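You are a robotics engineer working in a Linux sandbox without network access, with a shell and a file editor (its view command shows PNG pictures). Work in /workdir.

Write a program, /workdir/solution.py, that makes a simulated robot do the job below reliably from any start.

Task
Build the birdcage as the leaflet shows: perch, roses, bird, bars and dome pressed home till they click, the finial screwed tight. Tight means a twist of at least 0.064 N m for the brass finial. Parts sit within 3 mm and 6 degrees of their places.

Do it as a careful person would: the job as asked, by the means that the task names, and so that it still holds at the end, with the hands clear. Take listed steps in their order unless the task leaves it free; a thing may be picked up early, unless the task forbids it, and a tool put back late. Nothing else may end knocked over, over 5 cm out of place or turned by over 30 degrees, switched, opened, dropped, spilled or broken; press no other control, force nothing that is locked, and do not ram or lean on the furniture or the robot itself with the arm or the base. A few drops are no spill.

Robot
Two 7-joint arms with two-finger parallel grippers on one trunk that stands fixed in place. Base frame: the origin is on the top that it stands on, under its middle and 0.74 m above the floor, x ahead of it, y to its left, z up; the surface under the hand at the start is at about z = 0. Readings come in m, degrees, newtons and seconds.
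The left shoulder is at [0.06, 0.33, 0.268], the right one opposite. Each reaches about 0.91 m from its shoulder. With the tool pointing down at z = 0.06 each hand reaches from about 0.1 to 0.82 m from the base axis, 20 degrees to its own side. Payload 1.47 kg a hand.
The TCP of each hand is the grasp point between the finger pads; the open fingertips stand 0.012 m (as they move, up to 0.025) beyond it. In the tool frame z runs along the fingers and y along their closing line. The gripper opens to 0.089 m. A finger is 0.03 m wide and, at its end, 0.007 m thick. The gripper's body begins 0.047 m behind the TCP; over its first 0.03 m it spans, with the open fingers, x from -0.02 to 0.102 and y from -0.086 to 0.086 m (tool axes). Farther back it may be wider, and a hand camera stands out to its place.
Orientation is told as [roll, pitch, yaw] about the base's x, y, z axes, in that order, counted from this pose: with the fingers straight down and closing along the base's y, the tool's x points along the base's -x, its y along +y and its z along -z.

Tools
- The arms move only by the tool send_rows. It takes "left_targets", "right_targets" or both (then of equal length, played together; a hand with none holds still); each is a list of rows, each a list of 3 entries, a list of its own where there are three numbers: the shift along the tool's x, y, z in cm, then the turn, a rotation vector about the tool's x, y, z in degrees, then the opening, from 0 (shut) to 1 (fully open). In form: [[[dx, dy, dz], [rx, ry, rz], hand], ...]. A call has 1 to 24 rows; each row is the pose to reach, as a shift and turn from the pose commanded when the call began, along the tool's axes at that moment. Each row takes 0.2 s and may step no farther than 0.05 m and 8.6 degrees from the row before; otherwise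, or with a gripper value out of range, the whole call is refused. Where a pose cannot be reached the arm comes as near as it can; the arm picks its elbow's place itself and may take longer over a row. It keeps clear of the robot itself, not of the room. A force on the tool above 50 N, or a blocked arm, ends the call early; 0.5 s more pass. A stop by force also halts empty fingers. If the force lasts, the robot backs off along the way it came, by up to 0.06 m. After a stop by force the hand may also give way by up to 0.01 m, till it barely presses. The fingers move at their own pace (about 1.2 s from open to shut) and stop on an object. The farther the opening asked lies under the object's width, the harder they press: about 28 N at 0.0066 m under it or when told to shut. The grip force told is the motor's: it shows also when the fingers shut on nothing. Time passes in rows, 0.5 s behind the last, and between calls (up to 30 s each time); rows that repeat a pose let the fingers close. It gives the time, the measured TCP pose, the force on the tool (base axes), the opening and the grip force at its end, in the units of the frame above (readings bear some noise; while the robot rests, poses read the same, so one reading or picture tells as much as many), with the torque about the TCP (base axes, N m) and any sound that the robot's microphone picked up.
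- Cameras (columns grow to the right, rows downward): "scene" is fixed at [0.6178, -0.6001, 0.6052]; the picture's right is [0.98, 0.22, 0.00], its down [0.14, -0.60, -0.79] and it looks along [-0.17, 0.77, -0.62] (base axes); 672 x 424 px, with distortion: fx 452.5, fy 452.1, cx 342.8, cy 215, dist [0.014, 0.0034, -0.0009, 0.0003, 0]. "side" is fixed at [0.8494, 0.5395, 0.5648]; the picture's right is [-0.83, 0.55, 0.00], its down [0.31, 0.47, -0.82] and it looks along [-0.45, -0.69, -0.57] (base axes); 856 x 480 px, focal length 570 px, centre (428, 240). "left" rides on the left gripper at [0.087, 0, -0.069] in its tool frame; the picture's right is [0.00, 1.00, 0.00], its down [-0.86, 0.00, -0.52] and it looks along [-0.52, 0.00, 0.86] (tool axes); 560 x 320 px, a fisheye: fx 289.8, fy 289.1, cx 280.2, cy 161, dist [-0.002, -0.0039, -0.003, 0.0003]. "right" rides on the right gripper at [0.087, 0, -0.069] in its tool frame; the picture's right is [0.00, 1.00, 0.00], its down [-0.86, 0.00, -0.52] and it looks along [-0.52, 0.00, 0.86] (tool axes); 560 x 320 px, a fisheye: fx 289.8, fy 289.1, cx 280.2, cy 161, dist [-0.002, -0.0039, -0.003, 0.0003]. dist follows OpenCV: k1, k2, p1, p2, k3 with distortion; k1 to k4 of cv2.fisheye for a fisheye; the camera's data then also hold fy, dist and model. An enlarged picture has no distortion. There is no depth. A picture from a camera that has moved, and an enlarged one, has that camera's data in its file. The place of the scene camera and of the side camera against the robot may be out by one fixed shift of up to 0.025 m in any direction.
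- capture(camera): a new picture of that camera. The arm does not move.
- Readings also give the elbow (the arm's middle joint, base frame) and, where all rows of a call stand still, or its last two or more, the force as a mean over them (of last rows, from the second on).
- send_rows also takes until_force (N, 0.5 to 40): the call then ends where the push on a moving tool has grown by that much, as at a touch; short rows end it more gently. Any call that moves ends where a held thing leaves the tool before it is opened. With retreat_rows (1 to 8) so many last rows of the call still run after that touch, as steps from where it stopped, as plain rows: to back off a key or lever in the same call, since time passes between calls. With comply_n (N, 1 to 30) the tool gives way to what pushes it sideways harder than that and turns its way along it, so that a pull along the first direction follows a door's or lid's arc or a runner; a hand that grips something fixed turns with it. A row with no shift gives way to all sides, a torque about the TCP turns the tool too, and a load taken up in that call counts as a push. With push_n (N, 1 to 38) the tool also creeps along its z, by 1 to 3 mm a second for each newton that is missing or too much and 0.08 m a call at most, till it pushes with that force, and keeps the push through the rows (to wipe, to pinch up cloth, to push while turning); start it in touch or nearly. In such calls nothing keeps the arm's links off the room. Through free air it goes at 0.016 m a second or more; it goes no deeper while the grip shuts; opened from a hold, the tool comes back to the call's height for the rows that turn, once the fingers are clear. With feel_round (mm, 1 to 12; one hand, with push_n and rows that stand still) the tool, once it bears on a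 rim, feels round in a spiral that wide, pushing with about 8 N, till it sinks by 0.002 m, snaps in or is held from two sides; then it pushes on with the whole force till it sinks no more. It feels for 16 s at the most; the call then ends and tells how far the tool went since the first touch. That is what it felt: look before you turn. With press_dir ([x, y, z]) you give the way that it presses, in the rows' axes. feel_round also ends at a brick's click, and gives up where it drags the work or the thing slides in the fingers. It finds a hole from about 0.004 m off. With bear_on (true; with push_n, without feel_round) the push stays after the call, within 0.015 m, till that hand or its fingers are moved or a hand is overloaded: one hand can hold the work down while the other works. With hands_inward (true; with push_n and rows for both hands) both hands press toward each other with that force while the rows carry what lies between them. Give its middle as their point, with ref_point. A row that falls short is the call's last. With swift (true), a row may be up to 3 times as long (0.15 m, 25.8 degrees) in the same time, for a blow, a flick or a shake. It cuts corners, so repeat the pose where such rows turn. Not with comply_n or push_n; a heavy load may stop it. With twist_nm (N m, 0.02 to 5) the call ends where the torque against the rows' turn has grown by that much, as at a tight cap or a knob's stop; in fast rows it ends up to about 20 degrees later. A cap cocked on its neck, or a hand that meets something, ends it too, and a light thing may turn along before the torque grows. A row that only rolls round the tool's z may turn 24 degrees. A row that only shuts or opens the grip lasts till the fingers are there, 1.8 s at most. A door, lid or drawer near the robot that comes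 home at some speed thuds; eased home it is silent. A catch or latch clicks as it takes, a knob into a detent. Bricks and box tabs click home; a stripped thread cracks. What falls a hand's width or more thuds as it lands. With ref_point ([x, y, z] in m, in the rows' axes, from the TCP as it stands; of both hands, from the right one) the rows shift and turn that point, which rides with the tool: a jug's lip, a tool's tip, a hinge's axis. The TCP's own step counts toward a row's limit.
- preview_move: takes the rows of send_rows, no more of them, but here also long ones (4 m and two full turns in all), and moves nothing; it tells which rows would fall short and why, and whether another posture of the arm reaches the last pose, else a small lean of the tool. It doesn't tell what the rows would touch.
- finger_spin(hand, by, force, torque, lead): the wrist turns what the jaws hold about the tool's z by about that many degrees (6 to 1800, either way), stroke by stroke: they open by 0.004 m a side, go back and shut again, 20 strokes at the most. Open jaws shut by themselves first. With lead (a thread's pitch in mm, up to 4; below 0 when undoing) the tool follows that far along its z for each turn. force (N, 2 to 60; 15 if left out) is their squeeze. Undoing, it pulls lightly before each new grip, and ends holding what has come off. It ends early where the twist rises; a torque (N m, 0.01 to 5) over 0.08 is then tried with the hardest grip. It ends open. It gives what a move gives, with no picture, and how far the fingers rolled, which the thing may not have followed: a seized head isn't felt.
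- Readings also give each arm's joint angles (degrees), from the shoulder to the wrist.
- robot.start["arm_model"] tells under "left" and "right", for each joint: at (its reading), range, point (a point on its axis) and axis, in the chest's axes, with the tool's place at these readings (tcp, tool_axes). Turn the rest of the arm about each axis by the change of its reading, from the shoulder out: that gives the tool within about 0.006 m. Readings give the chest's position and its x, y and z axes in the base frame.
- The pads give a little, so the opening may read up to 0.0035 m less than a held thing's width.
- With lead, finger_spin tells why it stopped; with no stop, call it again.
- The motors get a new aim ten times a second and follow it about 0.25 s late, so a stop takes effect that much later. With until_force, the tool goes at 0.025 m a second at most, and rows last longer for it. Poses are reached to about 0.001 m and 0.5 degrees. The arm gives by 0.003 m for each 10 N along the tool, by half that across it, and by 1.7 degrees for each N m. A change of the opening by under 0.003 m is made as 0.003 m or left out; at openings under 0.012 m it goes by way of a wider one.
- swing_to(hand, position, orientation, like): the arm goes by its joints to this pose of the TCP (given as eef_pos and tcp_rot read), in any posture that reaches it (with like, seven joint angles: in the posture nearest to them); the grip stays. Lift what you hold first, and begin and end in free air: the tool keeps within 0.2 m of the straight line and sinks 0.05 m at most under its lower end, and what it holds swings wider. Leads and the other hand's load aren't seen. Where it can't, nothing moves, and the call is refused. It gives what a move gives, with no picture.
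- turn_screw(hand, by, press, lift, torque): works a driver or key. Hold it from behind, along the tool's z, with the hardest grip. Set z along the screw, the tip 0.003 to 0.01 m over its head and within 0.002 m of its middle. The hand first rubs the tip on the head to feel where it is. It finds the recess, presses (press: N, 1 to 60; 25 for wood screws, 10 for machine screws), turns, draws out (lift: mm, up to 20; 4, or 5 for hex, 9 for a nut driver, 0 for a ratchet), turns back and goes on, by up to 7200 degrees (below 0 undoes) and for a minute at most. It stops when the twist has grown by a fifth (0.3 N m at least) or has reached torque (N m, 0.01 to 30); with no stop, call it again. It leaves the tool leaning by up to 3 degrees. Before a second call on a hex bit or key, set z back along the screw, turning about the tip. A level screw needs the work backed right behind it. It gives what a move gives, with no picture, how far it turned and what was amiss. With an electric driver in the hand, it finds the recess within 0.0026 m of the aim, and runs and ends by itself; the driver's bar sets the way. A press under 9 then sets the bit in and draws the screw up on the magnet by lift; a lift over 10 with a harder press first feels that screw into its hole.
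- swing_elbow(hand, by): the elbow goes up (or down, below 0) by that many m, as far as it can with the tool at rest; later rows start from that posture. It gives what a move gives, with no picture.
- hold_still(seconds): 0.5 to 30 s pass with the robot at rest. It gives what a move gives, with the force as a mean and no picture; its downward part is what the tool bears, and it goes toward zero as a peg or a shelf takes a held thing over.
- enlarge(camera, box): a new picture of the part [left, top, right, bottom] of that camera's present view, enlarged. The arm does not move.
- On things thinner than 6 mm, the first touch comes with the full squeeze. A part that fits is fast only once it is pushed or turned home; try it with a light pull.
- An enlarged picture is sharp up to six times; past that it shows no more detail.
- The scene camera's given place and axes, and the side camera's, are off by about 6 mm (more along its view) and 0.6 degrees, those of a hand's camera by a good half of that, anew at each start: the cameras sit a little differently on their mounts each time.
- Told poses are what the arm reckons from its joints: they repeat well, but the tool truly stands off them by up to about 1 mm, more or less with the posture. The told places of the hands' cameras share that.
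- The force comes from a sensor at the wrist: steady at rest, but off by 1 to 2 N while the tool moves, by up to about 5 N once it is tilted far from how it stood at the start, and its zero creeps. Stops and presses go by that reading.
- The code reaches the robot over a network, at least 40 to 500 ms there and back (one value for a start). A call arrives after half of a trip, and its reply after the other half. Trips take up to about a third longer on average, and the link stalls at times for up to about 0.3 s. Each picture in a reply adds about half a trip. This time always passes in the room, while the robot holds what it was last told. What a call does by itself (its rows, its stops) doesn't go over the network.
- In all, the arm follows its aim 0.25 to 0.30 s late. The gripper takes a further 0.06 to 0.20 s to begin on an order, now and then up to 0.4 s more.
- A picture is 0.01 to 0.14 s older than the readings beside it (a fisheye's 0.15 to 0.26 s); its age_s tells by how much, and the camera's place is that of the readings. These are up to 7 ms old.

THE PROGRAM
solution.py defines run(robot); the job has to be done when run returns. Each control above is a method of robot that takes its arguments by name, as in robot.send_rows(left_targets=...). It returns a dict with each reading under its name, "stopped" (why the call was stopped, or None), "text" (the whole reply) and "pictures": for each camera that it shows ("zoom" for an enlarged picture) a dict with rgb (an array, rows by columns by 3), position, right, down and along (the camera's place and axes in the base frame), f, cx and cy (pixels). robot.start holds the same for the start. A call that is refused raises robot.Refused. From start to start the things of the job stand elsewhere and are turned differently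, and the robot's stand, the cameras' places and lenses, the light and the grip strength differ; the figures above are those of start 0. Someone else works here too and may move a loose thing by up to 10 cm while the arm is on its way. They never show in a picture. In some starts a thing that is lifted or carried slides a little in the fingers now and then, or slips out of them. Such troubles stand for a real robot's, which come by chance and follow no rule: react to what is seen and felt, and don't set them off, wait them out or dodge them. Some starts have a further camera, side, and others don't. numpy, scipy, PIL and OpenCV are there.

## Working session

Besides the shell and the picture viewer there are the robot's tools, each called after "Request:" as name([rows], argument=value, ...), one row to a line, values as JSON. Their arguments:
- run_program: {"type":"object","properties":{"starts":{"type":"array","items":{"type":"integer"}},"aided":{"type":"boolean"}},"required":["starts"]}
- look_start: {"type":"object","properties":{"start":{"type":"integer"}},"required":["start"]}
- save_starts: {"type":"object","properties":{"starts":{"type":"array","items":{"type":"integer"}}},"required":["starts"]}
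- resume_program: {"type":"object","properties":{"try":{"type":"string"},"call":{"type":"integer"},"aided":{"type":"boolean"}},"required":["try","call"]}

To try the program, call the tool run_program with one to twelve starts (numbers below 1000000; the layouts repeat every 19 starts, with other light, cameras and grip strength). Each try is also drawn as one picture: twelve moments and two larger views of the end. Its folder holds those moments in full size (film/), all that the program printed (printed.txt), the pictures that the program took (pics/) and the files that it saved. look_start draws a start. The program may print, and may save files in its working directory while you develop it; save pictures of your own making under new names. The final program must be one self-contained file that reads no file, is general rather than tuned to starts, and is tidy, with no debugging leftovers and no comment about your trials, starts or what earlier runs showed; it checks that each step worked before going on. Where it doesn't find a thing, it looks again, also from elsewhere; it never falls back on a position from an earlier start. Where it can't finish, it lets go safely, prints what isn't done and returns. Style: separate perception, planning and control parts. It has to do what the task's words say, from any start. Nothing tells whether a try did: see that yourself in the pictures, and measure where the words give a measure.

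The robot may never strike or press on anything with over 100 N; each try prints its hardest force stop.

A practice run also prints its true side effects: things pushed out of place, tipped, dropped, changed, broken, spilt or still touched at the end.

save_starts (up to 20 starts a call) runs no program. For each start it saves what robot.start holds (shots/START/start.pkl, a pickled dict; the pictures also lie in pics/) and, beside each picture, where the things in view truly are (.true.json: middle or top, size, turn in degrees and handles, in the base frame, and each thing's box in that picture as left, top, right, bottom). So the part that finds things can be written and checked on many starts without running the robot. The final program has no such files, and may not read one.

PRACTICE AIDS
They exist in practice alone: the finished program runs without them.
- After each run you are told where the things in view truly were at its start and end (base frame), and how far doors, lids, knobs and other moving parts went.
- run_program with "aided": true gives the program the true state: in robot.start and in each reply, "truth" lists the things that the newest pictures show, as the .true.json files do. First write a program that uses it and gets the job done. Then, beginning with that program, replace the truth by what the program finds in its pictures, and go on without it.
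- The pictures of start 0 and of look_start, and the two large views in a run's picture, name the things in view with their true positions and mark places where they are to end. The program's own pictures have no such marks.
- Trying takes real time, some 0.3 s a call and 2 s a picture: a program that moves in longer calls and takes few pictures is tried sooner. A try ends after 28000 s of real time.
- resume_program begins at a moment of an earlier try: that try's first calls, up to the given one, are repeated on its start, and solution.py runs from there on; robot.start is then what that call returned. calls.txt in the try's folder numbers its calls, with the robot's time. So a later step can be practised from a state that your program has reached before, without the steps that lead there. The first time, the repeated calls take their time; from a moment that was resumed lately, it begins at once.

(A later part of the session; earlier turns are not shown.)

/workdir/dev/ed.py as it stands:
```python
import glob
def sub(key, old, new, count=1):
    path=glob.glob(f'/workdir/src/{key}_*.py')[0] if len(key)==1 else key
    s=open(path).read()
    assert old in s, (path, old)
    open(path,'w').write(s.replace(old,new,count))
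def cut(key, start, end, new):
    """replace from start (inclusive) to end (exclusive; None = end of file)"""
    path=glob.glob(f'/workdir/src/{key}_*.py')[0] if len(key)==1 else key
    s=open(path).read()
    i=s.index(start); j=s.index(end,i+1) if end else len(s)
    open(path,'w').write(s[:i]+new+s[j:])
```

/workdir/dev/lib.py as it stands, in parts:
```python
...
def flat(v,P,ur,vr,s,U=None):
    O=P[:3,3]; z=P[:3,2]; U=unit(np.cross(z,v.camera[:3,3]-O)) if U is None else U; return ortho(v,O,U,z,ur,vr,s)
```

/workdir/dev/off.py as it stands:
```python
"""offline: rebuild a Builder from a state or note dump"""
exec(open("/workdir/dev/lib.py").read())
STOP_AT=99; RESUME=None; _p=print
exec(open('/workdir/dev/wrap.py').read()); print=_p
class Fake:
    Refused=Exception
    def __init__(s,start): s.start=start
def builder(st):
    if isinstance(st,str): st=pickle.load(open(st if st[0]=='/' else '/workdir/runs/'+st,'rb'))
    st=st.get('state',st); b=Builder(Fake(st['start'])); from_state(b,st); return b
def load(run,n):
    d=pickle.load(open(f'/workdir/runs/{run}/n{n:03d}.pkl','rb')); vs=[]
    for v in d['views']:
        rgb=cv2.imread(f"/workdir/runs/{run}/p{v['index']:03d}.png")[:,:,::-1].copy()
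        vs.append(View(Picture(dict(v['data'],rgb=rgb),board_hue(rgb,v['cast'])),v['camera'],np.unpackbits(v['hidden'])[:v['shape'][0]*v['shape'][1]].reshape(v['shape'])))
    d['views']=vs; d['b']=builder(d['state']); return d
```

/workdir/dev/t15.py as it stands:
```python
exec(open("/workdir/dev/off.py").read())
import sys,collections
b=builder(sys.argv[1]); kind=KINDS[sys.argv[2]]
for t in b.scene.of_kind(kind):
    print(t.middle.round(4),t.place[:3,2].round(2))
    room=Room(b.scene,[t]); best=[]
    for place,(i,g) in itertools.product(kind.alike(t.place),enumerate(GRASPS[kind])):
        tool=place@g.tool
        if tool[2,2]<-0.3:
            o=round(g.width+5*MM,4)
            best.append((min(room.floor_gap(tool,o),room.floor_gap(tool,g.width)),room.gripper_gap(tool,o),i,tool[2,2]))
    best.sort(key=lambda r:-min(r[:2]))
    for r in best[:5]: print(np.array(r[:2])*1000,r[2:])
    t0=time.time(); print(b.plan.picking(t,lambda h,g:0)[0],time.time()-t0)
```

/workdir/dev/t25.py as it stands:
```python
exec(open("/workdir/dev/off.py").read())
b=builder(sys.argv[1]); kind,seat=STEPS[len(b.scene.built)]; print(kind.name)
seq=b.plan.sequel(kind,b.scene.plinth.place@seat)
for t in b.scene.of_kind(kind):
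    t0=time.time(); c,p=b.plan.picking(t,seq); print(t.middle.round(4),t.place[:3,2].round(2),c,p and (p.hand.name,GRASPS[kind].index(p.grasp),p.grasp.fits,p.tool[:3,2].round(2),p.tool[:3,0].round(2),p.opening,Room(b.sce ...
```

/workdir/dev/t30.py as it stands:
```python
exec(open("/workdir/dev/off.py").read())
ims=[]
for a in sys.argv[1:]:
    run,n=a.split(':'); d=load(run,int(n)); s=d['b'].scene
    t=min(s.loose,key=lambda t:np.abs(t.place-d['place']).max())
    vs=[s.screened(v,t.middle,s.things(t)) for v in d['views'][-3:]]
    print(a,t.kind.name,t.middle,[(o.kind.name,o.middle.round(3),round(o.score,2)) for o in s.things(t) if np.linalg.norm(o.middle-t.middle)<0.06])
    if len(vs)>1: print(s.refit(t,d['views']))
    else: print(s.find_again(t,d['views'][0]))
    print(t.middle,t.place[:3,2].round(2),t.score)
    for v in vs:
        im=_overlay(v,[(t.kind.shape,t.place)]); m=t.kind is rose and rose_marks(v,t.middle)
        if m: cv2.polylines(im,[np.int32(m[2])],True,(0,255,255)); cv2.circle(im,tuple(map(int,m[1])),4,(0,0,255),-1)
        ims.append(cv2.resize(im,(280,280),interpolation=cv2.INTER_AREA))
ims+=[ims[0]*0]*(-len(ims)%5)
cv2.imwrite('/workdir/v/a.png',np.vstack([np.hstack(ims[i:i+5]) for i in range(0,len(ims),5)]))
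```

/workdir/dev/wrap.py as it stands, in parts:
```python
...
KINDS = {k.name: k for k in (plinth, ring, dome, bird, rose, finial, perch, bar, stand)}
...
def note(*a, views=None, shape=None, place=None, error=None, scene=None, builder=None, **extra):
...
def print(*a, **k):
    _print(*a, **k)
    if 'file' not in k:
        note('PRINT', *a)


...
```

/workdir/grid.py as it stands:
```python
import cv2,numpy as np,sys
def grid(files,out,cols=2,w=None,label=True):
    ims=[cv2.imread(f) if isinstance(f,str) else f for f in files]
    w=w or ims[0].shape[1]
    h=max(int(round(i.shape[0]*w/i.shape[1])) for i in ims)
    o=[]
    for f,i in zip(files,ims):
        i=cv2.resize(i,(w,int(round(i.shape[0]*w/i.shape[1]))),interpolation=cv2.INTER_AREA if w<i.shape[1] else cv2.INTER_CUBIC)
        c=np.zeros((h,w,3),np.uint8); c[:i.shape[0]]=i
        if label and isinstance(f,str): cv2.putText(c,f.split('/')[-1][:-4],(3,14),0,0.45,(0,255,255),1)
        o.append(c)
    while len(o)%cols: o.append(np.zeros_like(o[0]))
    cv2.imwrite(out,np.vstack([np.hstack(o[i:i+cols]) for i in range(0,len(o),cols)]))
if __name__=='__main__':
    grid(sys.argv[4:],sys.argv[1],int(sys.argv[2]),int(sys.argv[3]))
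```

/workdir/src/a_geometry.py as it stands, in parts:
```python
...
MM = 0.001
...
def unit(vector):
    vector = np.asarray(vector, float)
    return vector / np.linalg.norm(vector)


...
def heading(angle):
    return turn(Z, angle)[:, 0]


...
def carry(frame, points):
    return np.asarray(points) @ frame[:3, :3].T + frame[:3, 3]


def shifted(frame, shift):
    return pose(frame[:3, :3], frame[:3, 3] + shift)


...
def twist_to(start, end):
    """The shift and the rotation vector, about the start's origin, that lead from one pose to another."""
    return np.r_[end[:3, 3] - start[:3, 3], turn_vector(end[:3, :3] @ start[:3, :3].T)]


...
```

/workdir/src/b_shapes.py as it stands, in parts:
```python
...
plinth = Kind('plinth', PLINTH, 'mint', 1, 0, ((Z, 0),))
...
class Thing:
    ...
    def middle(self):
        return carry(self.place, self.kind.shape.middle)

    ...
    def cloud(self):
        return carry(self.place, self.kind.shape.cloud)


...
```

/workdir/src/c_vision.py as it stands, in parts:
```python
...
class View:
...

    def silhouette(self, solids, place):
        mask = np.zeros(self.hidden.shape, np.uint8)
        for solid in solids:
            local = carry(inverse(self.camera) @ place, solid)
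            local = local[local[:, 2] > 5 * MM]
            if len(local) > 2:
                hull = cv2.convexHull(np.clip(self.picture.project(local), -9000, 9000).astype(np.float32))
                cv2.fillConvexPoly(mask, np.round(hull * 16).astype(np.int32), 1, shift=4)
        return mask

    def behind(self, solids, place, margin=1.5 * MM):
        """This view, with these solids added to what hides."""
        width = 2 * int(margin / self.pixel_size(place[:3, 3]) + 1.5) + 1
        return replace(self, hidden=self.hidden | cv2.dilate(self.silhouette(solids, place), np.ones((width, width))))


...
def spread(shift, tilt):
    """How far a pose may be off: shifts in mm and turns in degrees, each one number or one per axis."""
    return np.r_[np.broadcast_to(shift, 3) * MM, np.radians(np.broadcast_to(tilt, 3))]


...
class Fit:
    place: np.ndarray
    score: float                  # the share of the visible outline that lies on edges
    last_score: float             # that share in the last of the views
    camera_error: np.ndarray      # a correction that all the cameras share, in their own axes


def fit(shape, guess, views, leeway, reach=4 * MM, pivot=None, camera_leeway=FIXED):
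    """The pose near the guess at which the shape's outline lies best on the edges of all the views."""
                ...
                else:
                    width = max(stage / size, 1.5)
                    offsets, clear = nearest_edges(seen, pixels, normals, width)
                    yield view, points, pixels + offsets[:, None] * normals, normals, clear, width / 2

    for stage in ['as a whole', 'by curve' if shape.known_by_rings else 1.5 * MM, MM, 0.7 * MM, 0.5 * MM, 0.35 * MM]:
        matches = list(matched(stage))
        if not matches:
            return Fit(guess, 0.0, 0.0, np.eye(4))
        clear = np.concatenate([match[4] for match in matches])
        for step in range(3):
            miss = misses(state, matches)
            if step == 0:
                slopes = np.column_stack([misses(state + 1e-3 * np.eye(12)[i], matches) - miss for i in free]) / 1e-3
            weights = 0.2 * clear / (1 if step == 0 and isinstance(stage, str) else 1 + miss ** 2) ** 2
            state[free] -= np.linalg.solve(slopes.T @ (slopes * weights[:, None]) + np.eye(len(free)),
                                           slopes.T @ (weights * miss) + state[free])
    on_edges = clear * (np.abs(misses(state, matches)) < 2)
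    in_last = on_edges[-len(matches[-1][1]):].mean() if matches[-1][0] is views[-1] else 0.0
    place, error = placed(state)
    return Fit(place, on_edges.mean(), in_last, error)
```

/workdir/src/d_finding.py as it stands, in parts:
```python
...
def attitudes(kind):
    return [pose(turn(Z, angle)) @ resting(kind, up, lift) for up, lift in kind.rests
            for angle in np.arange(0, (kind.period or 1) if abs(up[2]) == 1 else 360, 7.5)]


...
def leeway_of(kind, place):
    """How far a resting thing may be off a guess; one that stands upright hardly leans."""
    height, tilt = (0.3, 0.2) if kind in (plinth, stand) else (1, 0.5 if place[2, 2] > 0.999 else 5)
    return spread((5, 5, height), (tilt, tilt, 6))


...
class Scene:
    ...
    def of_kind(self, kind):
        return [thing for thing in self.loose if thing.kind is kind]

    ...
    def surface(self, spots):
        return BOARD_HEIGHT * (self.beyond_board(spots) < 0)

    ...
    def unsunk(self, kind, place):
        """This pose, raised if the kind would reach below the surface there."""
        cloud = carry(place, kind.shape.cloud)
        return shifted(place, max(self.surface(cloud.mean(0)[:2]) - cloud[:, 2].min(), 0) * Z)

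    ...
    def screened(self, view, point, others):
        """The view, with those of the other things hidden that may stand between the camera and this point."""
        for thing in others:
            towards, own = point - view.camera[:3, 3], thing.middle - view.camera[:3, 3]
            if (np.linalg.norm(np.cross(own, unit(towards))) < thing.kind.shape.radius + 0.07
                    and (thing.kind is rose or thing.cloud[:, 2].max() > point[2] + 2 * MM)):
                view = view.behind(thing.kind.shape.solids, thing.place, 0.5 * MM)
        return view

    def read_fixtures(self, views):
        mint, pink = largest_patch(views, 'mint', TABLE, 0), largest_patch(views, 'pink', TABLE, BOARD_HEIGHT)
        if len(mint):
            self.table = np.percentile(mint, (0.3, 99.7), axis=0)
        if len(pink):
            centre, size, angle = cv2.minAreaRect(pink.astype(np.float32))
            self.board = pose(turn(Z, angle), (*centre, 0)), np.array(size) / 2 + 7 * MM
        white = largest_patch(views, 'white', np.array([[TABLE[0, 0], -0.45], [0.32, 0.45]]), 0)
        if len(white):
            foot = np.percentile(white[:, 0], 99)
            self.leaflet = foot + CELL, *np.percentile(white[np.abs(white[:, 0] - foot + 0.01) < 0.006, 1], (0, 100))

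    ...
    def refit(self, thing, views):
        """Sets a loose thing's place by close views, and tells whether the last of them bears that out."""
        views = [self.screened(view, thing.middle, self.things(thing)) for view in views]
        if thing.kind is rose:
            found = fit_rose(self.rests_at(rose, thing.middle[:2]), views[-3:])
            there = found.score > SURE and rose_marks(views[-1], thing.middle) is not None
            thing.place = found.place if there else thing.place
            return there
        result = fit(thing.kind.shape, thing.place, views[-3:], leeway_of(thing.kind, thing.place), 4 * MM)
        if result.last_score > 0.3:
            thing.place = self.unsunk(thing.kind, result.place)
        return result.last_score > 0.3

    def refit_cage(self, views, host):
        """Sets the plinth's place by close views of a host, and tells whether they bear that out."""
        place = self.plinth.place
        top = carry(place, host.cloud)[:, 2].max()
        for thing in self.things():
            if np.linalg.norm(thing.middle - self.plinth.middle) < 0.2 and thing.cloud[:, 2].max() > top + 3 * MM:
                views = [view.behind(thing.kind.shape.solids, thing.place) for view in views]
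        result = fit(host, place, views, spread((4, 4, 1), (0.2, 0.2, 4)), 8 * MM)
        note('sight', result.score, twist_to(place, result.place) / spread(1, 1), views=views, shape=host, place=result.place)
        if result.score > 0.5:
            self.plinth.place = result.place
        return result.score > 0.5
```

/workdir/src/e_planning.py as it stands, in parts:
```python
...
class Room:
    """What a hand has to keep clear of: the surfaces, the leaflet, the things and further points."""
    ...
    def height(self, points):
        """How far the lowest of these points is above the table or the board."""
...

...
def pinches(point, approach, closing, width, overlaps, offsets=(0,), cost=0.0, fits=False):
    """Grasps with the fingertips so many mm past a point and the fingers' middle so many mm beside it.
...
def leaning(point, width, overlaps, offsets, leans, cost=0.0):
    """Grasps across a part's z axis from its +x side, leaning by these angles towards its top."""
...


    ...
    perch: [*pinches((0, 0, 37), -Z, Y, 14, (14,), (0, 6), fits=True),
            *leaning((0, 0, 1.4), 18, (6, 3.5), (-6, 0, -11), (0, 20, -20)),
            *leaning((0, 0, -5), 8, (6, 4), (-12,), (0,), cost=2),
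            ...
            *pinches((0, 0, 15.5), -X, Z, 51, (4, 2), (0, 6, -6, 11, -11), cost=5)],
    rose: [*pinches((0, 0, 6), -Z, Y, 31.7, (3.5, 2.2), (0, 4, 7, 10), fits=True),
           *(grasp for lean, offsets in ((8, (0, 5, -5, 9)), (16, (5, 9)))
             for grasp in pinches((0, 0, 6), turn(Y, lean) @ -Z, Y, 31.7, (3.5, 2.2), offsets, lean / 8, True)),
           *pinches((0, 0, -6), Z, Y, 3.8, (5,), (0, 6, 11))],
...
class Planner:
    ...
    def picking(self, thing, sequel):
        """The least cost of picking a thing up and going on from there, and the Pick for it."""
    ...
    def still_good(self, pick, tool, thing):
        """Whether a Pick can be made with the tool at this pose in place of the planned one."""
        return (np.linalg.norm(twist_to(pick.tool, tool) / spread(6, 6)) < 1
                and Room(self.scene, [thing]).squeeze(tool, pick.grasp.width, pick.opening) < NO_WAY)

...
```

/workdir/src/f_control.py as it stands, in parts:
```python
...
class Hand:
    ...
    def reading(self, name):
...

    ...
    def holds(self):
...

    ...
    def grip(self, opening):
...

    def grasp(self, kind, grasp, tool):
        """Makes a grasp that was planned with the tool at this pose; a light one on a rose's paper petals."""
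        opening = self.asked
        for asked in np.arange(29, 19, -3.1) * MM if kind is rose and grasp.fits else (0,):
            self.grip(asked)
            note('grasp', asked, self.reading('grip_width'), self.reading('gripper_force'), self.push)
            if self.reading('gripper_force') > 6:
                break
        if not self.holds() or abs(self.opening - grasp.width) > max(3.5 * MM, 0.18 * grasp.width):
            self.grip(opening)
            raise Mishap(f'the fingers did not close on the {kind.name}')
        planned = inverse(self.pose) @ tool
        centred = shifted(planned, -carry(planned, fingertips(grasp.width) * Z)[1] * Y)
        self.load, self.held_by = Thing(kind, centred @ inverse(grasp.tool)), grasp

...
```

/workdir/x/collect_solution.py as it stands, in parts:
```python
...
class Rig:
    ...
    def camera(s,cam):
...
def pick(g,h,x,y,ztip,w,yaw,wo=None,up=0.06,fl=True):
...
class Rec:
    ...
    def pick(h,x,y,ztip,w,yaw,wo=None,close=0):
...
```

View /workdir/v/a.png

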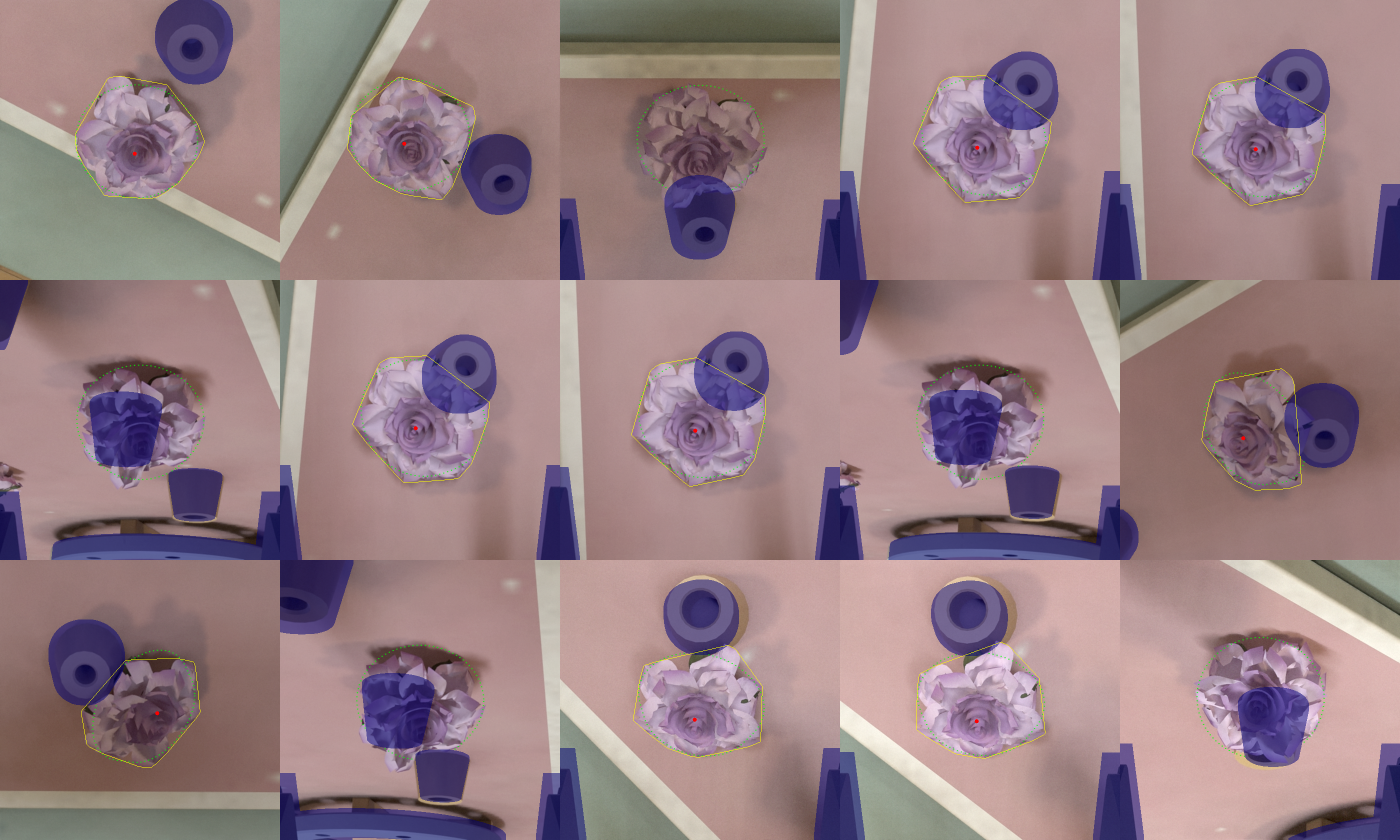

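```bash
cd /workdir && PYTHONPATH=dev python3 - <<'E'
from ed import *
sub('c',"    def silhouette(self, solids, place):\n","    def silhouette(self, solids, place, depth=np.inf):\n")
sub('c',"local = local[local[:, 2] > 5 * MM]","local = local[(local[:, 2] > 5 * MM) & (np.linalg.norm(local, axis=1) < depth)]")
sub('c','''    def behind(self, solids, place, margin=1.5 * MM):
        """This view, with these solids added to what hides."""''','''    def behind(self, solids, place, margin=1.5 * MM, depth=np.inf):
        """This view, with these solids, as far as they are nearer than depth, added to what hides."""''')
sub('c',"cv2.dilate(self.silhouette(solids, place), np.ones((width, width))))","cv2.dilate(self.silhouette(solids, place, depth), np.ones((width, width))))")
cut('d','''        """The view, with those of the other things hidden''','''    def read_fixtures''','''        """The view, with what stands between the camera and this point hidden, and all roses round about."""
        towards = point - view.camera[:3, 3]
        for thing in others:
            if np.linalg.norm(np.cross(thing.middle - point, unit(towards))) < thing.kind.shape.radius + 0.07:
                depth = np.inf if thing.kind is rose else np.linalg.norm(towards) - 6 * MM
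                view = view.behind(thing.kind.shape.solids, thing.place, 0.5 * MM, depth)
        return view

''')
cut('d','''        result = fit(thing.kind.shape, thing.place, views[-3:], leeway_of''','''    def refit_cage''','''        shape = thing.kind.shape
        place = fit(shape, thing.place, views[-3:], leeway_of(thing.kind, thing.place), 4 * MM).place
        result = fit(shape, place, views[-1:], spread((1, 1, 0.1), 0.1), 2 * MM)
        if result.score > 0.3:
            thing.place = self.unsunk(thing.kind, result.place)
        return result.score > 0.3

''')
sub('c','''    last_score: float             # that share in the last of the views
''','')
sub('c',"Fit(guess, 0.0, 0.0, np.eye(4))","Fit(guess, 0.0, np.eye(4))")
sub('c',"    in_last = on_edges[-len(matches[-1][1]):].mean() if matches[-1][0] is views[-1] else 0.0\n","")
sub('c',"Fit(place, on_edges.mean(), in_last, error)","Fit(place, on_edges.mean(), error)")
E
python3 dev/t30.py 028_start49:21 028_start49:6 028_start39:23 028_start39:33 028_start47:22 | grep -v stand
for r in 38 39 47; do echo == $r; W=140 ./L 028_start$r | grep  'rose\|grasp 0.0\|PRINT\|pick\|slip\|left the\|pressed\|tamp\|touched' | head -36; done
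```

```text
True
[0.5523 0.0552 0.022 ] [0. 0. 1.] 0.7663802690936681
028_start49:6 perch [ 0.2644 -0.0977  0.0083] []
True
[ 0.2633 -0.0983  0.0083] [-0.04  1.   -0.05] 0.7231938221881941
True
[ 0.533  -0.0026  0.0205] [0.32 0.56 0.76] 0.6596812263381153
True
[ 0.5333 -0.0018  0.0206] [0.25 0.6  0.76] 0.7336003964238029
True
[ 0.5409 -0.0705  0.0203] [0.52 0.4  0.76] 0.6740001080118965
== 38
 32 23.5 4 PRINT The plinth is not to be seen.
 92 118.2 30 pick right 40 False [ 0.5071 -0.0631 0.0452] [-0.1504 0.0343 -0.988 ] 0.02
 96 124.9 31 pick right 40 False [ 0.506 -0.0608 0.0408] [-0.0729 0.0088 -0.9973] 0.02
 104 135.4 31 grasp 0 0.0077 28.2 [-0.2 0.2 -0.1]
 116 155.5 33 grasp 0 0.0131 28.2 [ 0.1 -0.1 0.8]
 153 209.2 35 pressed True [-0.4484 0.4649 0.2479]
 160 229.5 43 inspect rose True 0.8312 [ 0.4019 -0.0962 0.027 ] [0. 0. 1.] [010]
 164 236.3 43 inspect rose True 0.8312 [ 0.4044 -0.0964 0.0216] [0. 0. 1.] [011]
 164 236.3 44 pick right 1 True [ 0.4044 -0.0964 0.0467] [ 0. 0. -1.] 0.0437
 168 242.2 44 inspect rose True 0.8312 [ 0.4042 -0.0965 0.022 ] [0. 0. 1.] [012]
 172 248.8 44 grasp 0.029 0.0304 2.4 [0. 0.1 0. ]
 173 249.8 44 grasp 0.0259 0.0301 11.3 [-0.1 -0.1 0. ]
 185 269.2 45 gauge rose 0.9691876 [-0.29 -0.2 -1.3 0.28 0.34 0.02] [-0.0017 -0. 0.0319 0. -0. -0. ] [013]
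 200 291.0 46 pressed True [-0.022 0.141 0.6909]
 208 311.1 55 inspect rose True 0.7943 [0.298 0.14 0.027] [0. 0. 1.] [015]
 211 315.2 55 inspect rose True 0.7943 [0.2995 0.14 0.023 ] [0. 0. 1.] [016]
 211 315.2 63 pick left 26 True [0.3012 0.1405 0.0499] [ 0.1344 0.036 -0.9903] 0.0437
 216 329.8 63 inspect rose True 0.7943 [0.2999 0.1401 0.0221] [0. 0. 1.] [017]
 220 336.5 63 grasp 0.029 0.0307 2.6 [-0.1 -0.1 0.2]
 221 337.7 63 grasp 0.0259 0.0256 1 [0.2 0.2 1.2]
 222 338.7 63 send_rows stopped in row 1 (left hand): the held thing left the tool; the commanded pose is now the measured one [] 
 222 338.7 63 grasp 0.0228 0.0224 0.4 [ 0.3 -0.2 0.6]
 223 340.0 63 grasp 0.0197 0.0221 4.8 [0. 0.3 0.8]
 224 341.2 63 PRINT The fingers did not close on the rose.
 231 362.4 72 inspect rose True 0.7048 [0.2999 0.1381 0.0205] [ 0.0848 -0.6444 0.76 ] [018]
 234 366.4 72 inspect rose True 0.7048 [0.2996 0.1378 0.0208] [-0. -0.65 0.76] [019]
 234 366.4 75 pick left 14 True [0.3029 0.1279 0.047 ] [ 0. 0.65 -0.76] 0.0397
 239 377.8 75 inspect rose True 0.7048 [0.2996 0.1378 0.0208] [-0. -0.65 0.76] [020]
 243 385.4 75 grasp 0.029 0.0296 24.8 [0.3 0.1 0.5]
 244 386.8 75 PRINT The fingers did not close on the rose.
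 284 443.1 94 inspect rose True 0.6851 [0.2986 0.1378 0.0205] [ 0.0848 -0.6444 0.76 ] [022]
 288 450.6 94 inspect rose True 0.6851 [0.299 0.1377 0.0212] [ 0.0848 -0.6444 0.76 ] [023]
 288 450.6 99 pick left 38 True [0.3013 0.1216 0.0441] [-0.0879 0.8293 -0.5519] 0.0437
 294 468.3 100 inspect rose True 0.6851 [0.2992 0.1375 0.0209] [-0. -0.65 0.76] [024]
 294 468.3 103 pick left 15 True [0.3025 0.1276 0.047 ] [ 0. 0.65 -0.76] 0.0397
 300 481.7 103 inspect rose True 0.6851 [0.2992 0.1374 0.0208] [-0. -0.65 0.76] [025]
== 39
 60 108.8 27 pick right 5 False [ 0.4407 -0.1031 0.0434] [-0.0818 0.1347 -0.9875] 0.03
 64 115.1 27 pick right 5 False [ 0.4416 -0.1011 0.0401] [-0.0617 0.0601 -0.9963] 0.03
 72 127.5 28 grasp 0 0.0179 27.6 [-0.3 0.1 -0.2]
 84 150.6 29 grasp 0 0.0133 28.1 [ 0.8 -0.2 -0.3]
 121 216.8 32 pressed True [-0.7301 -0.0141 -0.5362]
 128 230.6 32 inspect rose True 0.832 [ 0.4747 -0.0035 0.027 ] [0. 0. 1.] [010]
 131 239.0 33 inspect rose True 0.832 [ 0.4775 -0.0036 0.0215] [0. 0. 1.] [011]
 131 239.0 33 pick right 1 True [ 0.4775 -0.0036 0.0465] [ 0. 0. -1.] 0.0437
 135 245.8 33 inspect rose True 0.832 [ 0.4772 -0.0035 0.022 ] [0. 0. 1.] [012]
 139 253.7 33 grasp 0.029 0.03 2.8 [ 0.1 -0.1 0.4]
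 140 254.9 33 grasp 0.0259 0.0296 9.1 [ 0. 0.1 -0.2]
 152 278.6 34 gauge rose 0.95749897 [-0.059 -0.2636 -0.1669 0.0941 0.0476 0.1497] [ 0.0046 0. 0.0281 0. 0. -0. ] [013]
 154 285.5 34 swing_to stopped (right hand): the held thing left the tool; the commanded pose is now the measured one [] 
 154 285.5 34 PRINT The rose slipped out of the fingers.
 192 348.1 53 inspect rose True 0.7851 [0.5373 0.0115 0.022 ] [0. 0. 1.] [015]
 195 354.9 54 inspect rose True 0.7851 [0.5373 0.0115 0.0219] [0. 0. 1.] [016]
 195 354.9 54 pick left 0 True [0.5373 0.0115 0.047 ] [ 0. 0. -1.] 0.0437
 199 361.4 54 inspect rose True 0.7851 [0.5376 0.0116 0.0223] [0. 0. 1.] [017]
 203 369.4 54 grasp 0.029 0.0296 0.3 [-0.3 -0.1 0. ]
 204 370.9 54 grasp 0.0259 0.0293 8.1 [-0.1 0. 0.1]
 207 376.6 54 swing_to stopped (left hand): the held thing left the tool; the commanded pose is now the measured one [] 
 207 376.6 54 PRINT The rose slipped out of the fingers.
 244 432.4 71 inspect rose True 0.6597 [ 0.5334 -0.0016 0.0205] [0. 0.65 0.76] [019]
 247 437.2 71 inspect rose True 0.6597 [ 0.534 -0.0018 0.0194] [0. 0.65 0.76] [020]
 247 437.2 72 pick left 4 True [0.5345 0.0092 0.043 ] [-0. -0.65 -0.76] 0.0437
 251 444.3 72 inspect rose True 0.6597 [ 0.5337 -0.0021 0.0198] [0.0848 0.6444 0.76 ] [021]
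 251 444.3 73 pick left 10 True [0.5358 0.0118 0.0424] [-0.0848 -0.6444 -0.76 ] 0.0437
 255 449.2 73 inspect rose True 0.6597 [ 0.5333 -0.0025 0.0206] [0.2487 0.6005 0.76 ] [022]
 255 449.2 74 pick left 11 True [0.539 0.0105 0.0432] [-0.2487 -0.6005 -0.76 ] 0.0437
 259 457.5 74 inspect rose False 0.6597 [ 0.5333 -0.0025 0.0206] [0.2487 0.6005 0.76 ] [023]
 259 457.5 74 PRINT The rose is not where it was seen.
 296 518.2 91 inspect rose True 0.6588 [ 0.5337 -0.0018 0.0205] [0. 0.65 0.76] [025]
 299 523.1 92 inspect rose True 0.6588 [ 0.534 -0.002 0.0198] [0. 0.65 0.76] [026]
 299 523.1 92 pick left 10 True [0.5343 0.0121 0.0424] [-0. -0.65 -0.76] 0.0437
 303 529.9 93 inspect rose True 0.6588 [ 0.5338 -0.0023 0.0202] [0.0848 0.6444 0.76 ] [027]
 303 529.9 93 pick left 10 True [0.536 0.0116 0.0428] [-0.0848 -0.6444 -0.76 ] 0.0437
== 47
 60 91.7 26 pick right 5 False [ 0.5737 -0.0795 0.0403] [ 0.0497 0.0649 -0.9967] 0.03
 68 105.5 26 grasp 0 0.0181 28.2 [0. 0. 0.]
 80 124.5 28 grasp 0 0.0137 28 [-0.3 0.4 -0.3]
 118 184.4 30 pressed True [-0.4925 0.2671 -0.2395]
 125 202.8 39 inspect rose True 0.8153 [ 0.489 -0.1045 0.027 ] [0. 0. 1.] [009]
 128 210.4 39 inspect rose True 0.8153 [ 0.4908 -0.1047 0.0224] [0. 0. 1.] [010]
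 128 210.4 39 pick right 1 True [ 0.4908 -0.1047 0.0475] [ 0. 0. -1.] 0.0437
 132 217.2 39 inspect rose True 0.8153 [ 0.491 -0.1044 0.0218] [0. 0. 1.] [011]
 136 223.8 39 grasp 0.029 0.0319 6.3 [-0.2 -0.2 0. ]
 145 241.9 40 send_rows stopped in row 6 (right hand): the held thing left the tool; the commanded pose is now the measured one ['heard: thu
 145 241.9 40 PRINT The rose slipped out of the fingers.
 183 307.8 80 inspect rose True 0.8454 [0.2975 0.2116 0.027 ] [0. 0. 1.] [013]
 187 316.4 80 inspect rose True 0.8454 [0.2992 0.2117 0.023 ] [0. 0. 1.] [014]
 187 316.4 89 pick right 24 True [0.2962 0.2125 0.0491] [ 0.1344 -0.036 -0.9903] 0.0437
 192 331.5 89 inspect rose True 0.8454 [0.2994 0.2118 0.0226] [0. 0. 1.] [015]
 196 338.1 89 grasp 0.029 0.0304 3.5 [-0.1 -0.2 0.3]
 197 339.1 89 grasp 0.0259 0.0304 11.7 [-0.2 -0.1 0.2]
 210 363.2 90 gauge rose 0.92629707 [-0.2124 -0.229 0.3297 -0.4345 -0.2581 0.0825] [0.0041 0. 0.0285 0. 0. 0. ] [016]
 225 385.9 91 pressed True [-0.1482 0.2066 0.3795]
 233 412.0 105 inspect rose True 0.674 [ 0.5403 -0.0709 0.0205] [0.3957 0.5157 0.76 ] [018]
 236 416.1 105 inspect rose True 0.674 [ 0.5403 -0.0708 0.0206] [0.3957 0.5157 0.76 ] [019]
 236 416.1 111 pick left 29 True [ 0.5455 -0.0615 0.0451] [-0.3069 -0.4451 -0.8412] 0.0437
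 240 427.7 111 inspect rose True 0.674 [ 0.5404 -0.0706 0.0206] [0.4596 0.4596 0.76 ] [020]
 240 427.7 119 pick left 29 True [ 0.5467 -0.062 0.045 ] [-0.3619 -0.4019 -0.8411] 0.0437
 244 438.6 119 inspect rose True 0.674 [ 0.5405 -0.0703 0.021 ] [0.5157 0.3957 0.76 ] [021]
 244 438.6 130 pick left 36 True [ 0.5536 -0.0604 0.0423] [-0.3379 -0.2423 -0.9095] 0.0437
 248 456.3 130 inspect rose False 0.674 [ 0.5405 -0.0703 0.021 ] [0.5157 0.3957 0.76 ] [022]
 248 456.3 130 PRINT The rose is not where it was seen.
 286 515.3 156 inspect rose True 0.6926 [ 0.5402 -0.0709 0.0205] [0.3957 0.5157 0.76 ] [024]
 289 520.1 156 inspect rose True 0.6926 [ 0.5401 -0.0705 0.0206] [0.4596 0.4596 0.76 ] [025]
 289 520.1 163 pick left 29 True [ 0.5464 -0.0619 0.045 ] [-0.3619 -0.4019 -0.8411] 0.0437
 293 532.4 163 inspect rose True 0.6926 [ 0.5405 -0.0705 0.0205] [0.4596 0.4596 0.76 ] [026]
 297 539.2 163 grasp 0.029 0.0308 3.5 [ 0.1 -0.3 0.2]
 298 540.2 163 grasp 0.0259 0.0304 12.2 [-0.1 -0.1 0. ]
 312 561.6 165 gauge rose 0.976449 [-0.45 0.19 -1.07 -1.19 -3.35 0.08] [ 0.0023 -0. 0.024 -0. 0. -0.0001] [027]
 327 583.4 165 pressed True [-0.1724 -0.2084 0.5695]
```

```bash
cd /workdir && PYTHONPATH=dev python3 - <<'E'
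from ed import *
sub('e',"pinches((0, 0, 6), -Z, Y, 31.7, (3.5, 2.2), (0, 4, 7, 10), fits=True)","pinches((0, 0, 6), -Z, Y, 31.7, (4.3,), (0, 4, 7, 10), fits=True)")
sub('e',"31.7, (3.5, 2.2), offsets","31.7, (4.3,), offsets")
sub('e',"twist_to(pick.tool, tool) / spread(6, 6)","twist_to(pick.tool, tool) / spread(8, 16)")
cut('f','''    def grasp(self, kind, grasp, tool):''','''        if not self.holds() or abs(''','''    def grip_lightly(self, first):
        """Closes to an opening and then, in steps that the gripper can make, to some 4.6 mm under what it meets."""
        asked = first
        while asked > first - 9 * MM:
            self.grip(asked)
            note('grasp', asked, self.reading('grip_width'), self.reading('gripper_force'), self.push)
            asked = min(asked - 3.05 * MM, self.reading('grip_width') - 4.6 * MM)
            if self.reading('grip_width') - asked > 5.5 * MM:
                break

    def grasp(self, kind, grasp, tool):
        """Makes a grasp that was planned with the tool at this pose; a light one on a rose's paper petals."""
        opening = self.asked
        if kind is rose and grasp.fits:
            self.grip_lightly(grasp.width - 2 * MM)
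        else:
            self.grip(0)
            note('grasp', 0, self.reading('grip_width'), self.reading('gripper_force'), self.push)
''')
E
ls runs/028_start44/state* | head -3; python3 dev/t15.py 028_start44/$(cd runs/028_start44; ls state_* | sed -n 3p) perch; python3 grid.py v/a.png 1 1100 runs/028_start44/n005_inspect.jpg;  python3 -c "
import cv2; a=cv2.imread('/workdir/runs/028_start44/n005_inspect.jpg'); cv2.imwrite('/workdir/v/a.png',cv2.resize(a,None,fx=0.7,fy=0.7))"
```

```text
runs/028_start44/state_0000.pkl
runs/028_start44/state_0055.pkl
runs/028_start44/state_0062.pkl
[0.3564 0.0885 0.0198] [-0.38  0.92 -0.07]
[2.3504 0.    ] (4, np.float64(-0.9961734994574701))
[2.3504 0.    ] (5, np.float64(-0.9961734994574701))
[1.9057 0.    ] (6, np.float64(-0.9961734994574701))
[1.9057 0.    ] (7, np.float64(-0.9961734994574701))
[2.7209 0.    ] (8, np.float64(-0.9961734994574701))
inf 3.4756078720092773
```

View /workdir/v/a.png

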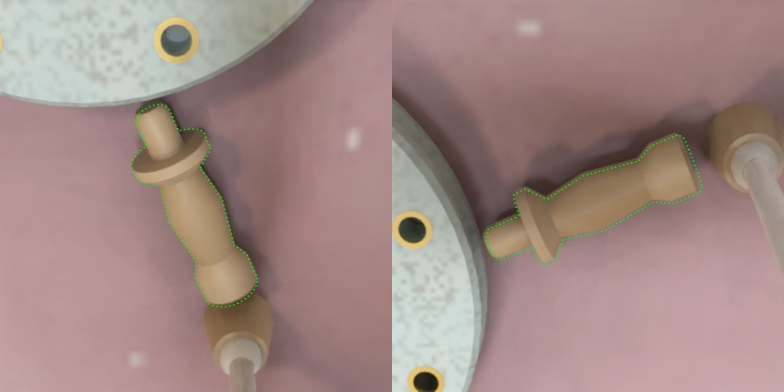

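```bash
cd /workdir && PYTHONPATH=dev python3 - <<'E'
from ed import *
sub('e',"*leaning((0, 0, 1.4), 18, (6, 3.5), (-6, 0, -11), (0, 20, -20)),","*leaning((0, 0, 1.4), 18, (6, 3.5), (-6, 0, -11, 6, 11), (0, 15, -15, 30, -30)),")
E
python3 dev/t25.py 028_start44/state_0062.pkl
grep -n "step" runs/027_start34/log.txt | awk '{print $2,$3,$5,$6,$7}' | tr '\n' ';'
cat > dev/t31.py <<'E'
"""graspability Monte Carlo: t31.py STATE kind n"""
exec(open("/workdir/dev/off.py").read())
b=builder(sys.argv[1]); s=b.scene; kind=KINDS[sys.argv[2]]; N=int(sys.argv[3]); rng=np.random.default_rng(1)
s.loose.remove(s.of_kind(kind)[0]); room=Room(s); flat=cKDTree(room.cloud[room.cloud[:,2]<0.045][:,:2])
def at(att,xy): return shifted(att,(*xy,s.surface(xy)))
def ok(att,xy):
    c=carry(at(att,xy),kind.shape.cloud)
    return flat.query(c[:,:2])[0].min()>1.5*MM and np.linalg.norm(xy-s.plinth.place[:2,3])>0.06 and room.height(c)>-MM and xy[0]<0.61
atts=[a for a in attitudes(kind) if not (a[2,2]>0.999 and kind in (bird,rose))]
res=[]; t0=time.time()
while len(res)<N:
    att=atts[rng.integers(len(atts))] if kind is not rose or rng.random()<0.6 else atts[-1]; xy=np.array([0.46,0])+rng.normal(size=2)*(0.06,0.09)
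    if not ok(att,xy): continue
    d=heading(rng.uniform(0,360))[:2]*MM*2
    for _ in range(int(rng.exponential(40))):
        if not ok(att,xy+d): break
        xy=xy+d
    t=Thing(kind,at(att,xy)); s.loose.append(t)
    c,p=b.plan.picking(t,lambda h,g:0); s.loose.remove(t)
    res.append(c)
    if c>45: print(t.middle.round(3),t.place[:3,2].round(2),round(c,1),flush=True)
print(kind.name,'no way',np.mean(np.isinf(res)),'tight',np.mean(np.array(res)>45),'time',time.time()-t0)
E
```

```text
perch
[0.3564 0.0885 0.0198] [-0.38  0.92 -0.07] 17.681468804846055 ('left', 51, False, array([-0.11,  0.16, -0.98]), array([ 0.36, -0.91, -0.19]), 0.03, np.float64(0.0032932106780946715)) 4.703750371932983
0 0.0 step 0 ;55 128.4 step 0 surveyed;118 277.3 step 1 ;166 362.8 step 2 ;212 441.3 step 3 ;273 553.8 step 4 ;325 647.1 step 5 ;376 735.8 step 6 ;432 835.1 step 7 ;485 927.8 step 8 ;537 1021.5 step 9 ;589 1114.7 step 10 ;639 1203.0 step 11 ;688 1293.1 step 12 ;722 1346.2 step 13 ;765 1415.3 step 14 ;
```

```bash
cd /workdir && export OMP_NUM_THREADS=1 OPENBLAS_NUM_THREADS=1; ls runs/027_start34/state* | tr '\n' ' ' | sed 's,runs/027_start34/,,g' | cut -c1-400; (python3 dev/t31.py 027_start34/state_0055.pkl perch 100; python3 dev/t31.py 027_start34/state_0166.pkl rose 80;  python3 dev/t31.py 027_start34/state_0765.pkl finial 80) > x/mc1.txt 2>&1 & (python3 dev/t31.py 027_start34/state_0212.pkl bird 80; python3 dev/t31.py 027_start34/state_0485.pkl bar 100) > x/mc2.txt 2>&1; wait; cat x/mc1.txt x/mc2.txt
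```

```text
state_0000.pkl state_0055.pkl state_0101.pkl state_0118.pkl state_0157.pkl state_0166.pkl state_0203.pkl state_0212.pkl state_0257.pkl state_0273.pkl state_0306.pkl state_0325.pkl state_0358.pkl state_0376.pkl state_0411.pkl state_0432.pkl state_0467.pkl state_0485.pkl state_0519.pkl state_0537.pkl state_0570.pkl state_0589.pkl state_0621.pkl state_0639.pkl state_0670.pkl state_0688.pkl state_0710
[0.404 0.154 0.019] [ 0.86  0.5  -0.05] inf
[0.365 0.14  0.019] [ 0.79 -0.61 -0.05] inf
[0.369 0.159 0.019] [ 0.86  0.5  -0.05] inf
[0.385 0.2   0.019] [ 0.86 -0.5  -0.05] inf
[0.36  0.16  0.019] [ 0.    1.   -0.05] inf
[0.36  0.176 0.019] [-0.13  0.99 -0.05] inf
perch no way 0.06 tight 0.06 time 115.79440999031067
[ 0.495 -0.076  0.02 ] [-0.46  0.46  0.76] inf
[0.447 0.185 0.02 ] [ 0.25 -0.6   0.76] inf
[0.401 0.077 0.02 ] [ 0.64 -0.08  0.76] inf
[0.459 0.001 0.02 ] [-0.6  -0.25  0.76] inf
[0.455 0.027 0.02 ] [-0.08  0.64  0.76] inf
[0.411 0.124 0.02 ] [-0.52  0.4   0.76] inf
[0.368 0.18  0.02 ] [-0.46  0.46  0.76] inf
[ 0.501 -0.071  0.02 ] [ 0.08 -0.64  0.76] inf
[0.416 0.155 0.02 ] [-0.56  0.32  0.76] inf
[ 0.392 -0.077  0.02 ] [-0.4  -0.52  0.76] inf
[0.505 0.16  0.02 ] [0.63 0.17 0.76] inf
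[ 0.355 -0.101  0.02 ] [ 0.63 -0.17  0.76] inf
[ 0.493 -0.209  0.02 ] [ 0.46 -0.46  0.76] inf
[0.517 0.01  0.02 ] [0.56 0.32 0.76] inf
[ 0.423 -0.069  0.02 ] [0.46 0.46 0.76] inf
[ 0.448 -0.067  0.02 ] [-0.6  -0.25  0.76] inf
[ 0.498 -0.132  0.02 ] [-0.32  0.56  0.76] inf
[0.484 0.126 0.02 ] [0.46 0.46 0.76] inf
[0.368 0.16  0.02 ] [-0.6  -0.25  0.76] inf
[ 0.455 -0.027  0.02 ] [-0.25  0.6   0.76] inf
[ 0.448 -0.061  0.02 ] [-0.4  -0.52  0.76] inf
[0.588 0.082 0.009] [-0.56  0.32  0.76] inf
[0.421 0.076 0.02 ] [-0.17  0.63  0.76] inf
[ 0.584 -0.118  0.009] [0.17 0.63 0.76] inf
[0.364 0.139 0.02 ] [-0.08 -0.64  0.76] inf
[ 0.421 -0.131  0.02 ] [-0.56  0.32  0.76] inf
[ 0.444 -0.05   0.02 ] [-0.56 -0.32  0.76] inf
[0.415 0.071 0.02 ] [ 0.46 -0.46  0.76] inf
[ 0.542 -0.104  0.02 ] [-0.6  -0.25  0.76] inf
rose no way 0.3625 tight 0.3625 time 93.5894238948822
[ 0.441 -0.054  0.02 ] [ 0.73 -0.3  -0.61] inf
[0.537 0.101 0.023] [0.61 0.79 0.  ] inf
[ 0.368 -0.166  0.023] [ 0.38 -0.92  0.  ] inf
[0.454 0.025 0.023] [ 0.79 -0.61  0.  ] inf
[ 0.502 -0.073  0.023] [-0.79 -0.61  0.  ] inf
[ 0.39  -0.076  0.02 ] [-0.73  0.3  -0.61] inf
[0.426 0.076 0.02 ] [ 0.73 -0.3  -0.61] inf
[0.431 0.055 0.023] [ 0.61 -0.79  0.  ] inf
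[ 0.48  -0.073  0.023] [-0.99 -0.13  0.  ] inf
[ 0.427 -0.059  0.023] [-0.99  0.13  0.  ] inf
[ 0.529 -0.062  0.023] [ 0.97 -0.26  0.  ] inf
[0.429 0.061 0.023] [-0.38  0.92  0.  ] inf
[ 0.579 -0.172  0.009] [-0.4   0.69 -0.61] inf
[0.366 0.162 0.02 ] [ 0.2   0.76 -0.61] inf
[0.36  0.138 0.02 ] [ 0.3  -0.73 -0.61] inf
[ 0.545 -0.074  0.02 ] [ 0.48 -0.63 -0.61] inf
finial no way 0.2 tight 0.2 time 60.251174211502075
[0.397 0.167 0.024] [-0.8  -0.48 -0.35] inf
[ 0.496 -0.045  0.021] [ 0.6  -0.72  0.35] inf
[ 0.367 -0.168  0.021] [ 0.72 -0.6   0.35] inf
[0.457 0.033 0.024] [ 0.8   0.48 -0.35] inf
[ 0.369 -0.222  0.021] [0.88 0.33 0.35] inf
[ 0.396 -0.095  0.021] [0.72 0.6  0.35] inf
[0.5   0.145 0.021] [-0.54 -0.76  0.35] inf
[0.383 0.162 0.024] [-0.11  0.93 -0.35] inf
[0.357 0.105 0.021] [ 0.83 -0.44  0.35] inf
[0.38  0.167 0.021] [-0.72  0.6   0.35] inf
[0.514 0.023 0.021] [-0.54 -0.76  0.35] inf
[0.414 0.075 0.024] [ 0.14  0.93 -0.35] inf
[ 0.37  -0.19   0.021] [ 0.6  -0.72  0.35] inf
[0.455 0.019 0.021] [ 0.79 -0.5   0.35] inf
[ 0.446 -0.068  0.021] [-0.27 -0.9   0.35] inf
[0.542 0.153 0.021] [ 0.33 -0.88  0.35] inf
[0.445 0.048 0.021] [ 0.79 -0.5   0.35] inf
[ 0.463 -0.046  0.021] [-0.39 -0.85  0.35] inf
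[0.39  0.203 0.021] [-0.91  0.21  0.35] inf
[ 0.373 -0.179  0.024] [-0.86  0.37 -0.35] inf
[0.378 0.153 0.024] [ 0.11 -0.93 -0.35] inf
bird no way 0.2625 tight 0.2625 time 13.694363832473755
[0.428 0.047 0.017] [-0.61  0.79  0.  ] inf
[0.461 0.015 0.017] [ 0.71 -0.71  0.  ] inf
[ 0.537 -0.075  0.017] [ 0.71 -0.71  0.  ] inf
[0.426 0.076 0.017] [ 0.5  -0.87  0.  ] inf
[0.358 0.155 0.017] [0. 1. 0.] inf
[ 0.355 -0.109  0.017] [0.99 0.13 0.  ] inf
[ 0.543 -0.006  0.017] [ 0.97 -0.26  0.  ] inf
[0.407 0.09  0.017] [0.92 0.38 0.  ] inf
[ 0.373 -0.109  0.017] [-0.61 -0.79  0.  ] inf
[ 0.5   -0.142  0.017] [-0.99  0.13  0.  ] inf
[ 0.384 -0.121  0.017] [ 0.97 -0.26  0.  ] inf
[0.42  0.095 0.017] [-0.97  0.26  0.  ] inf
[0.471 0.019 0.017] [-0.13  0.99  0.  ] inf
[0.432 0.078 0.017] [-0.26  0.97  0.  ] inf
[0.421 0.076 0.017] [1. 0. 0.] inf
[0.511 0.122 0.017] [-0.26 -0.97  0.  ] inf
[ 0.461 -0.007  0.017] [0.61 0.79 0.  ] inf
[ 0.382 -0.121  0.017] [-0.26 -0.97  0.  ] inf
[ 0.462 -0.141  0.017] [-0.99 -0.13  0.  ] inf
[ 0.529 -0.071  0.017] [ 0.97 -0.26  0.  ] inf
[0.401 0.065 0.017] [ 0.97 -0.26  0.  ] inf
[0.375 0.077 0.017] [-0.87 -0.5   0.  ] inf
[ 0.404 -0.138  0.017] [-0. -1.  0.] inf
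[0.459 0.069 0.017] [ 0.97 -0.26  0.  ] inf
[ 0.46  -0.014  0.017] [ 0.38 -0.92  0.  ] inf
[ 0.452 -0.011  0.017] [-0.5  -0.87  0.  ] inf
[0.468 0.01  0.017] [ 0.13 -0.99  0.  ] inf
[0.413 0.063 0.017] [-0.99  0.13  0.  ] inf
[ 0.489 -0.141  0.017] [-1.  0.  0.] inf
[0.417 0.069 0.017] [-0.79  0.61  0.  ] inf
[ 0.41  -0.062  0.017] [-0.87 -0.5   0.  ] inf
[0.398 0.083 0.017] [-0.99 -0.13  0.  ] inf
[ 0.51  -0.089  0.017] [-0.61  0.79  0.  ] inf
bar no way 0.33 tight 0.33 time 16.676804065704346
```

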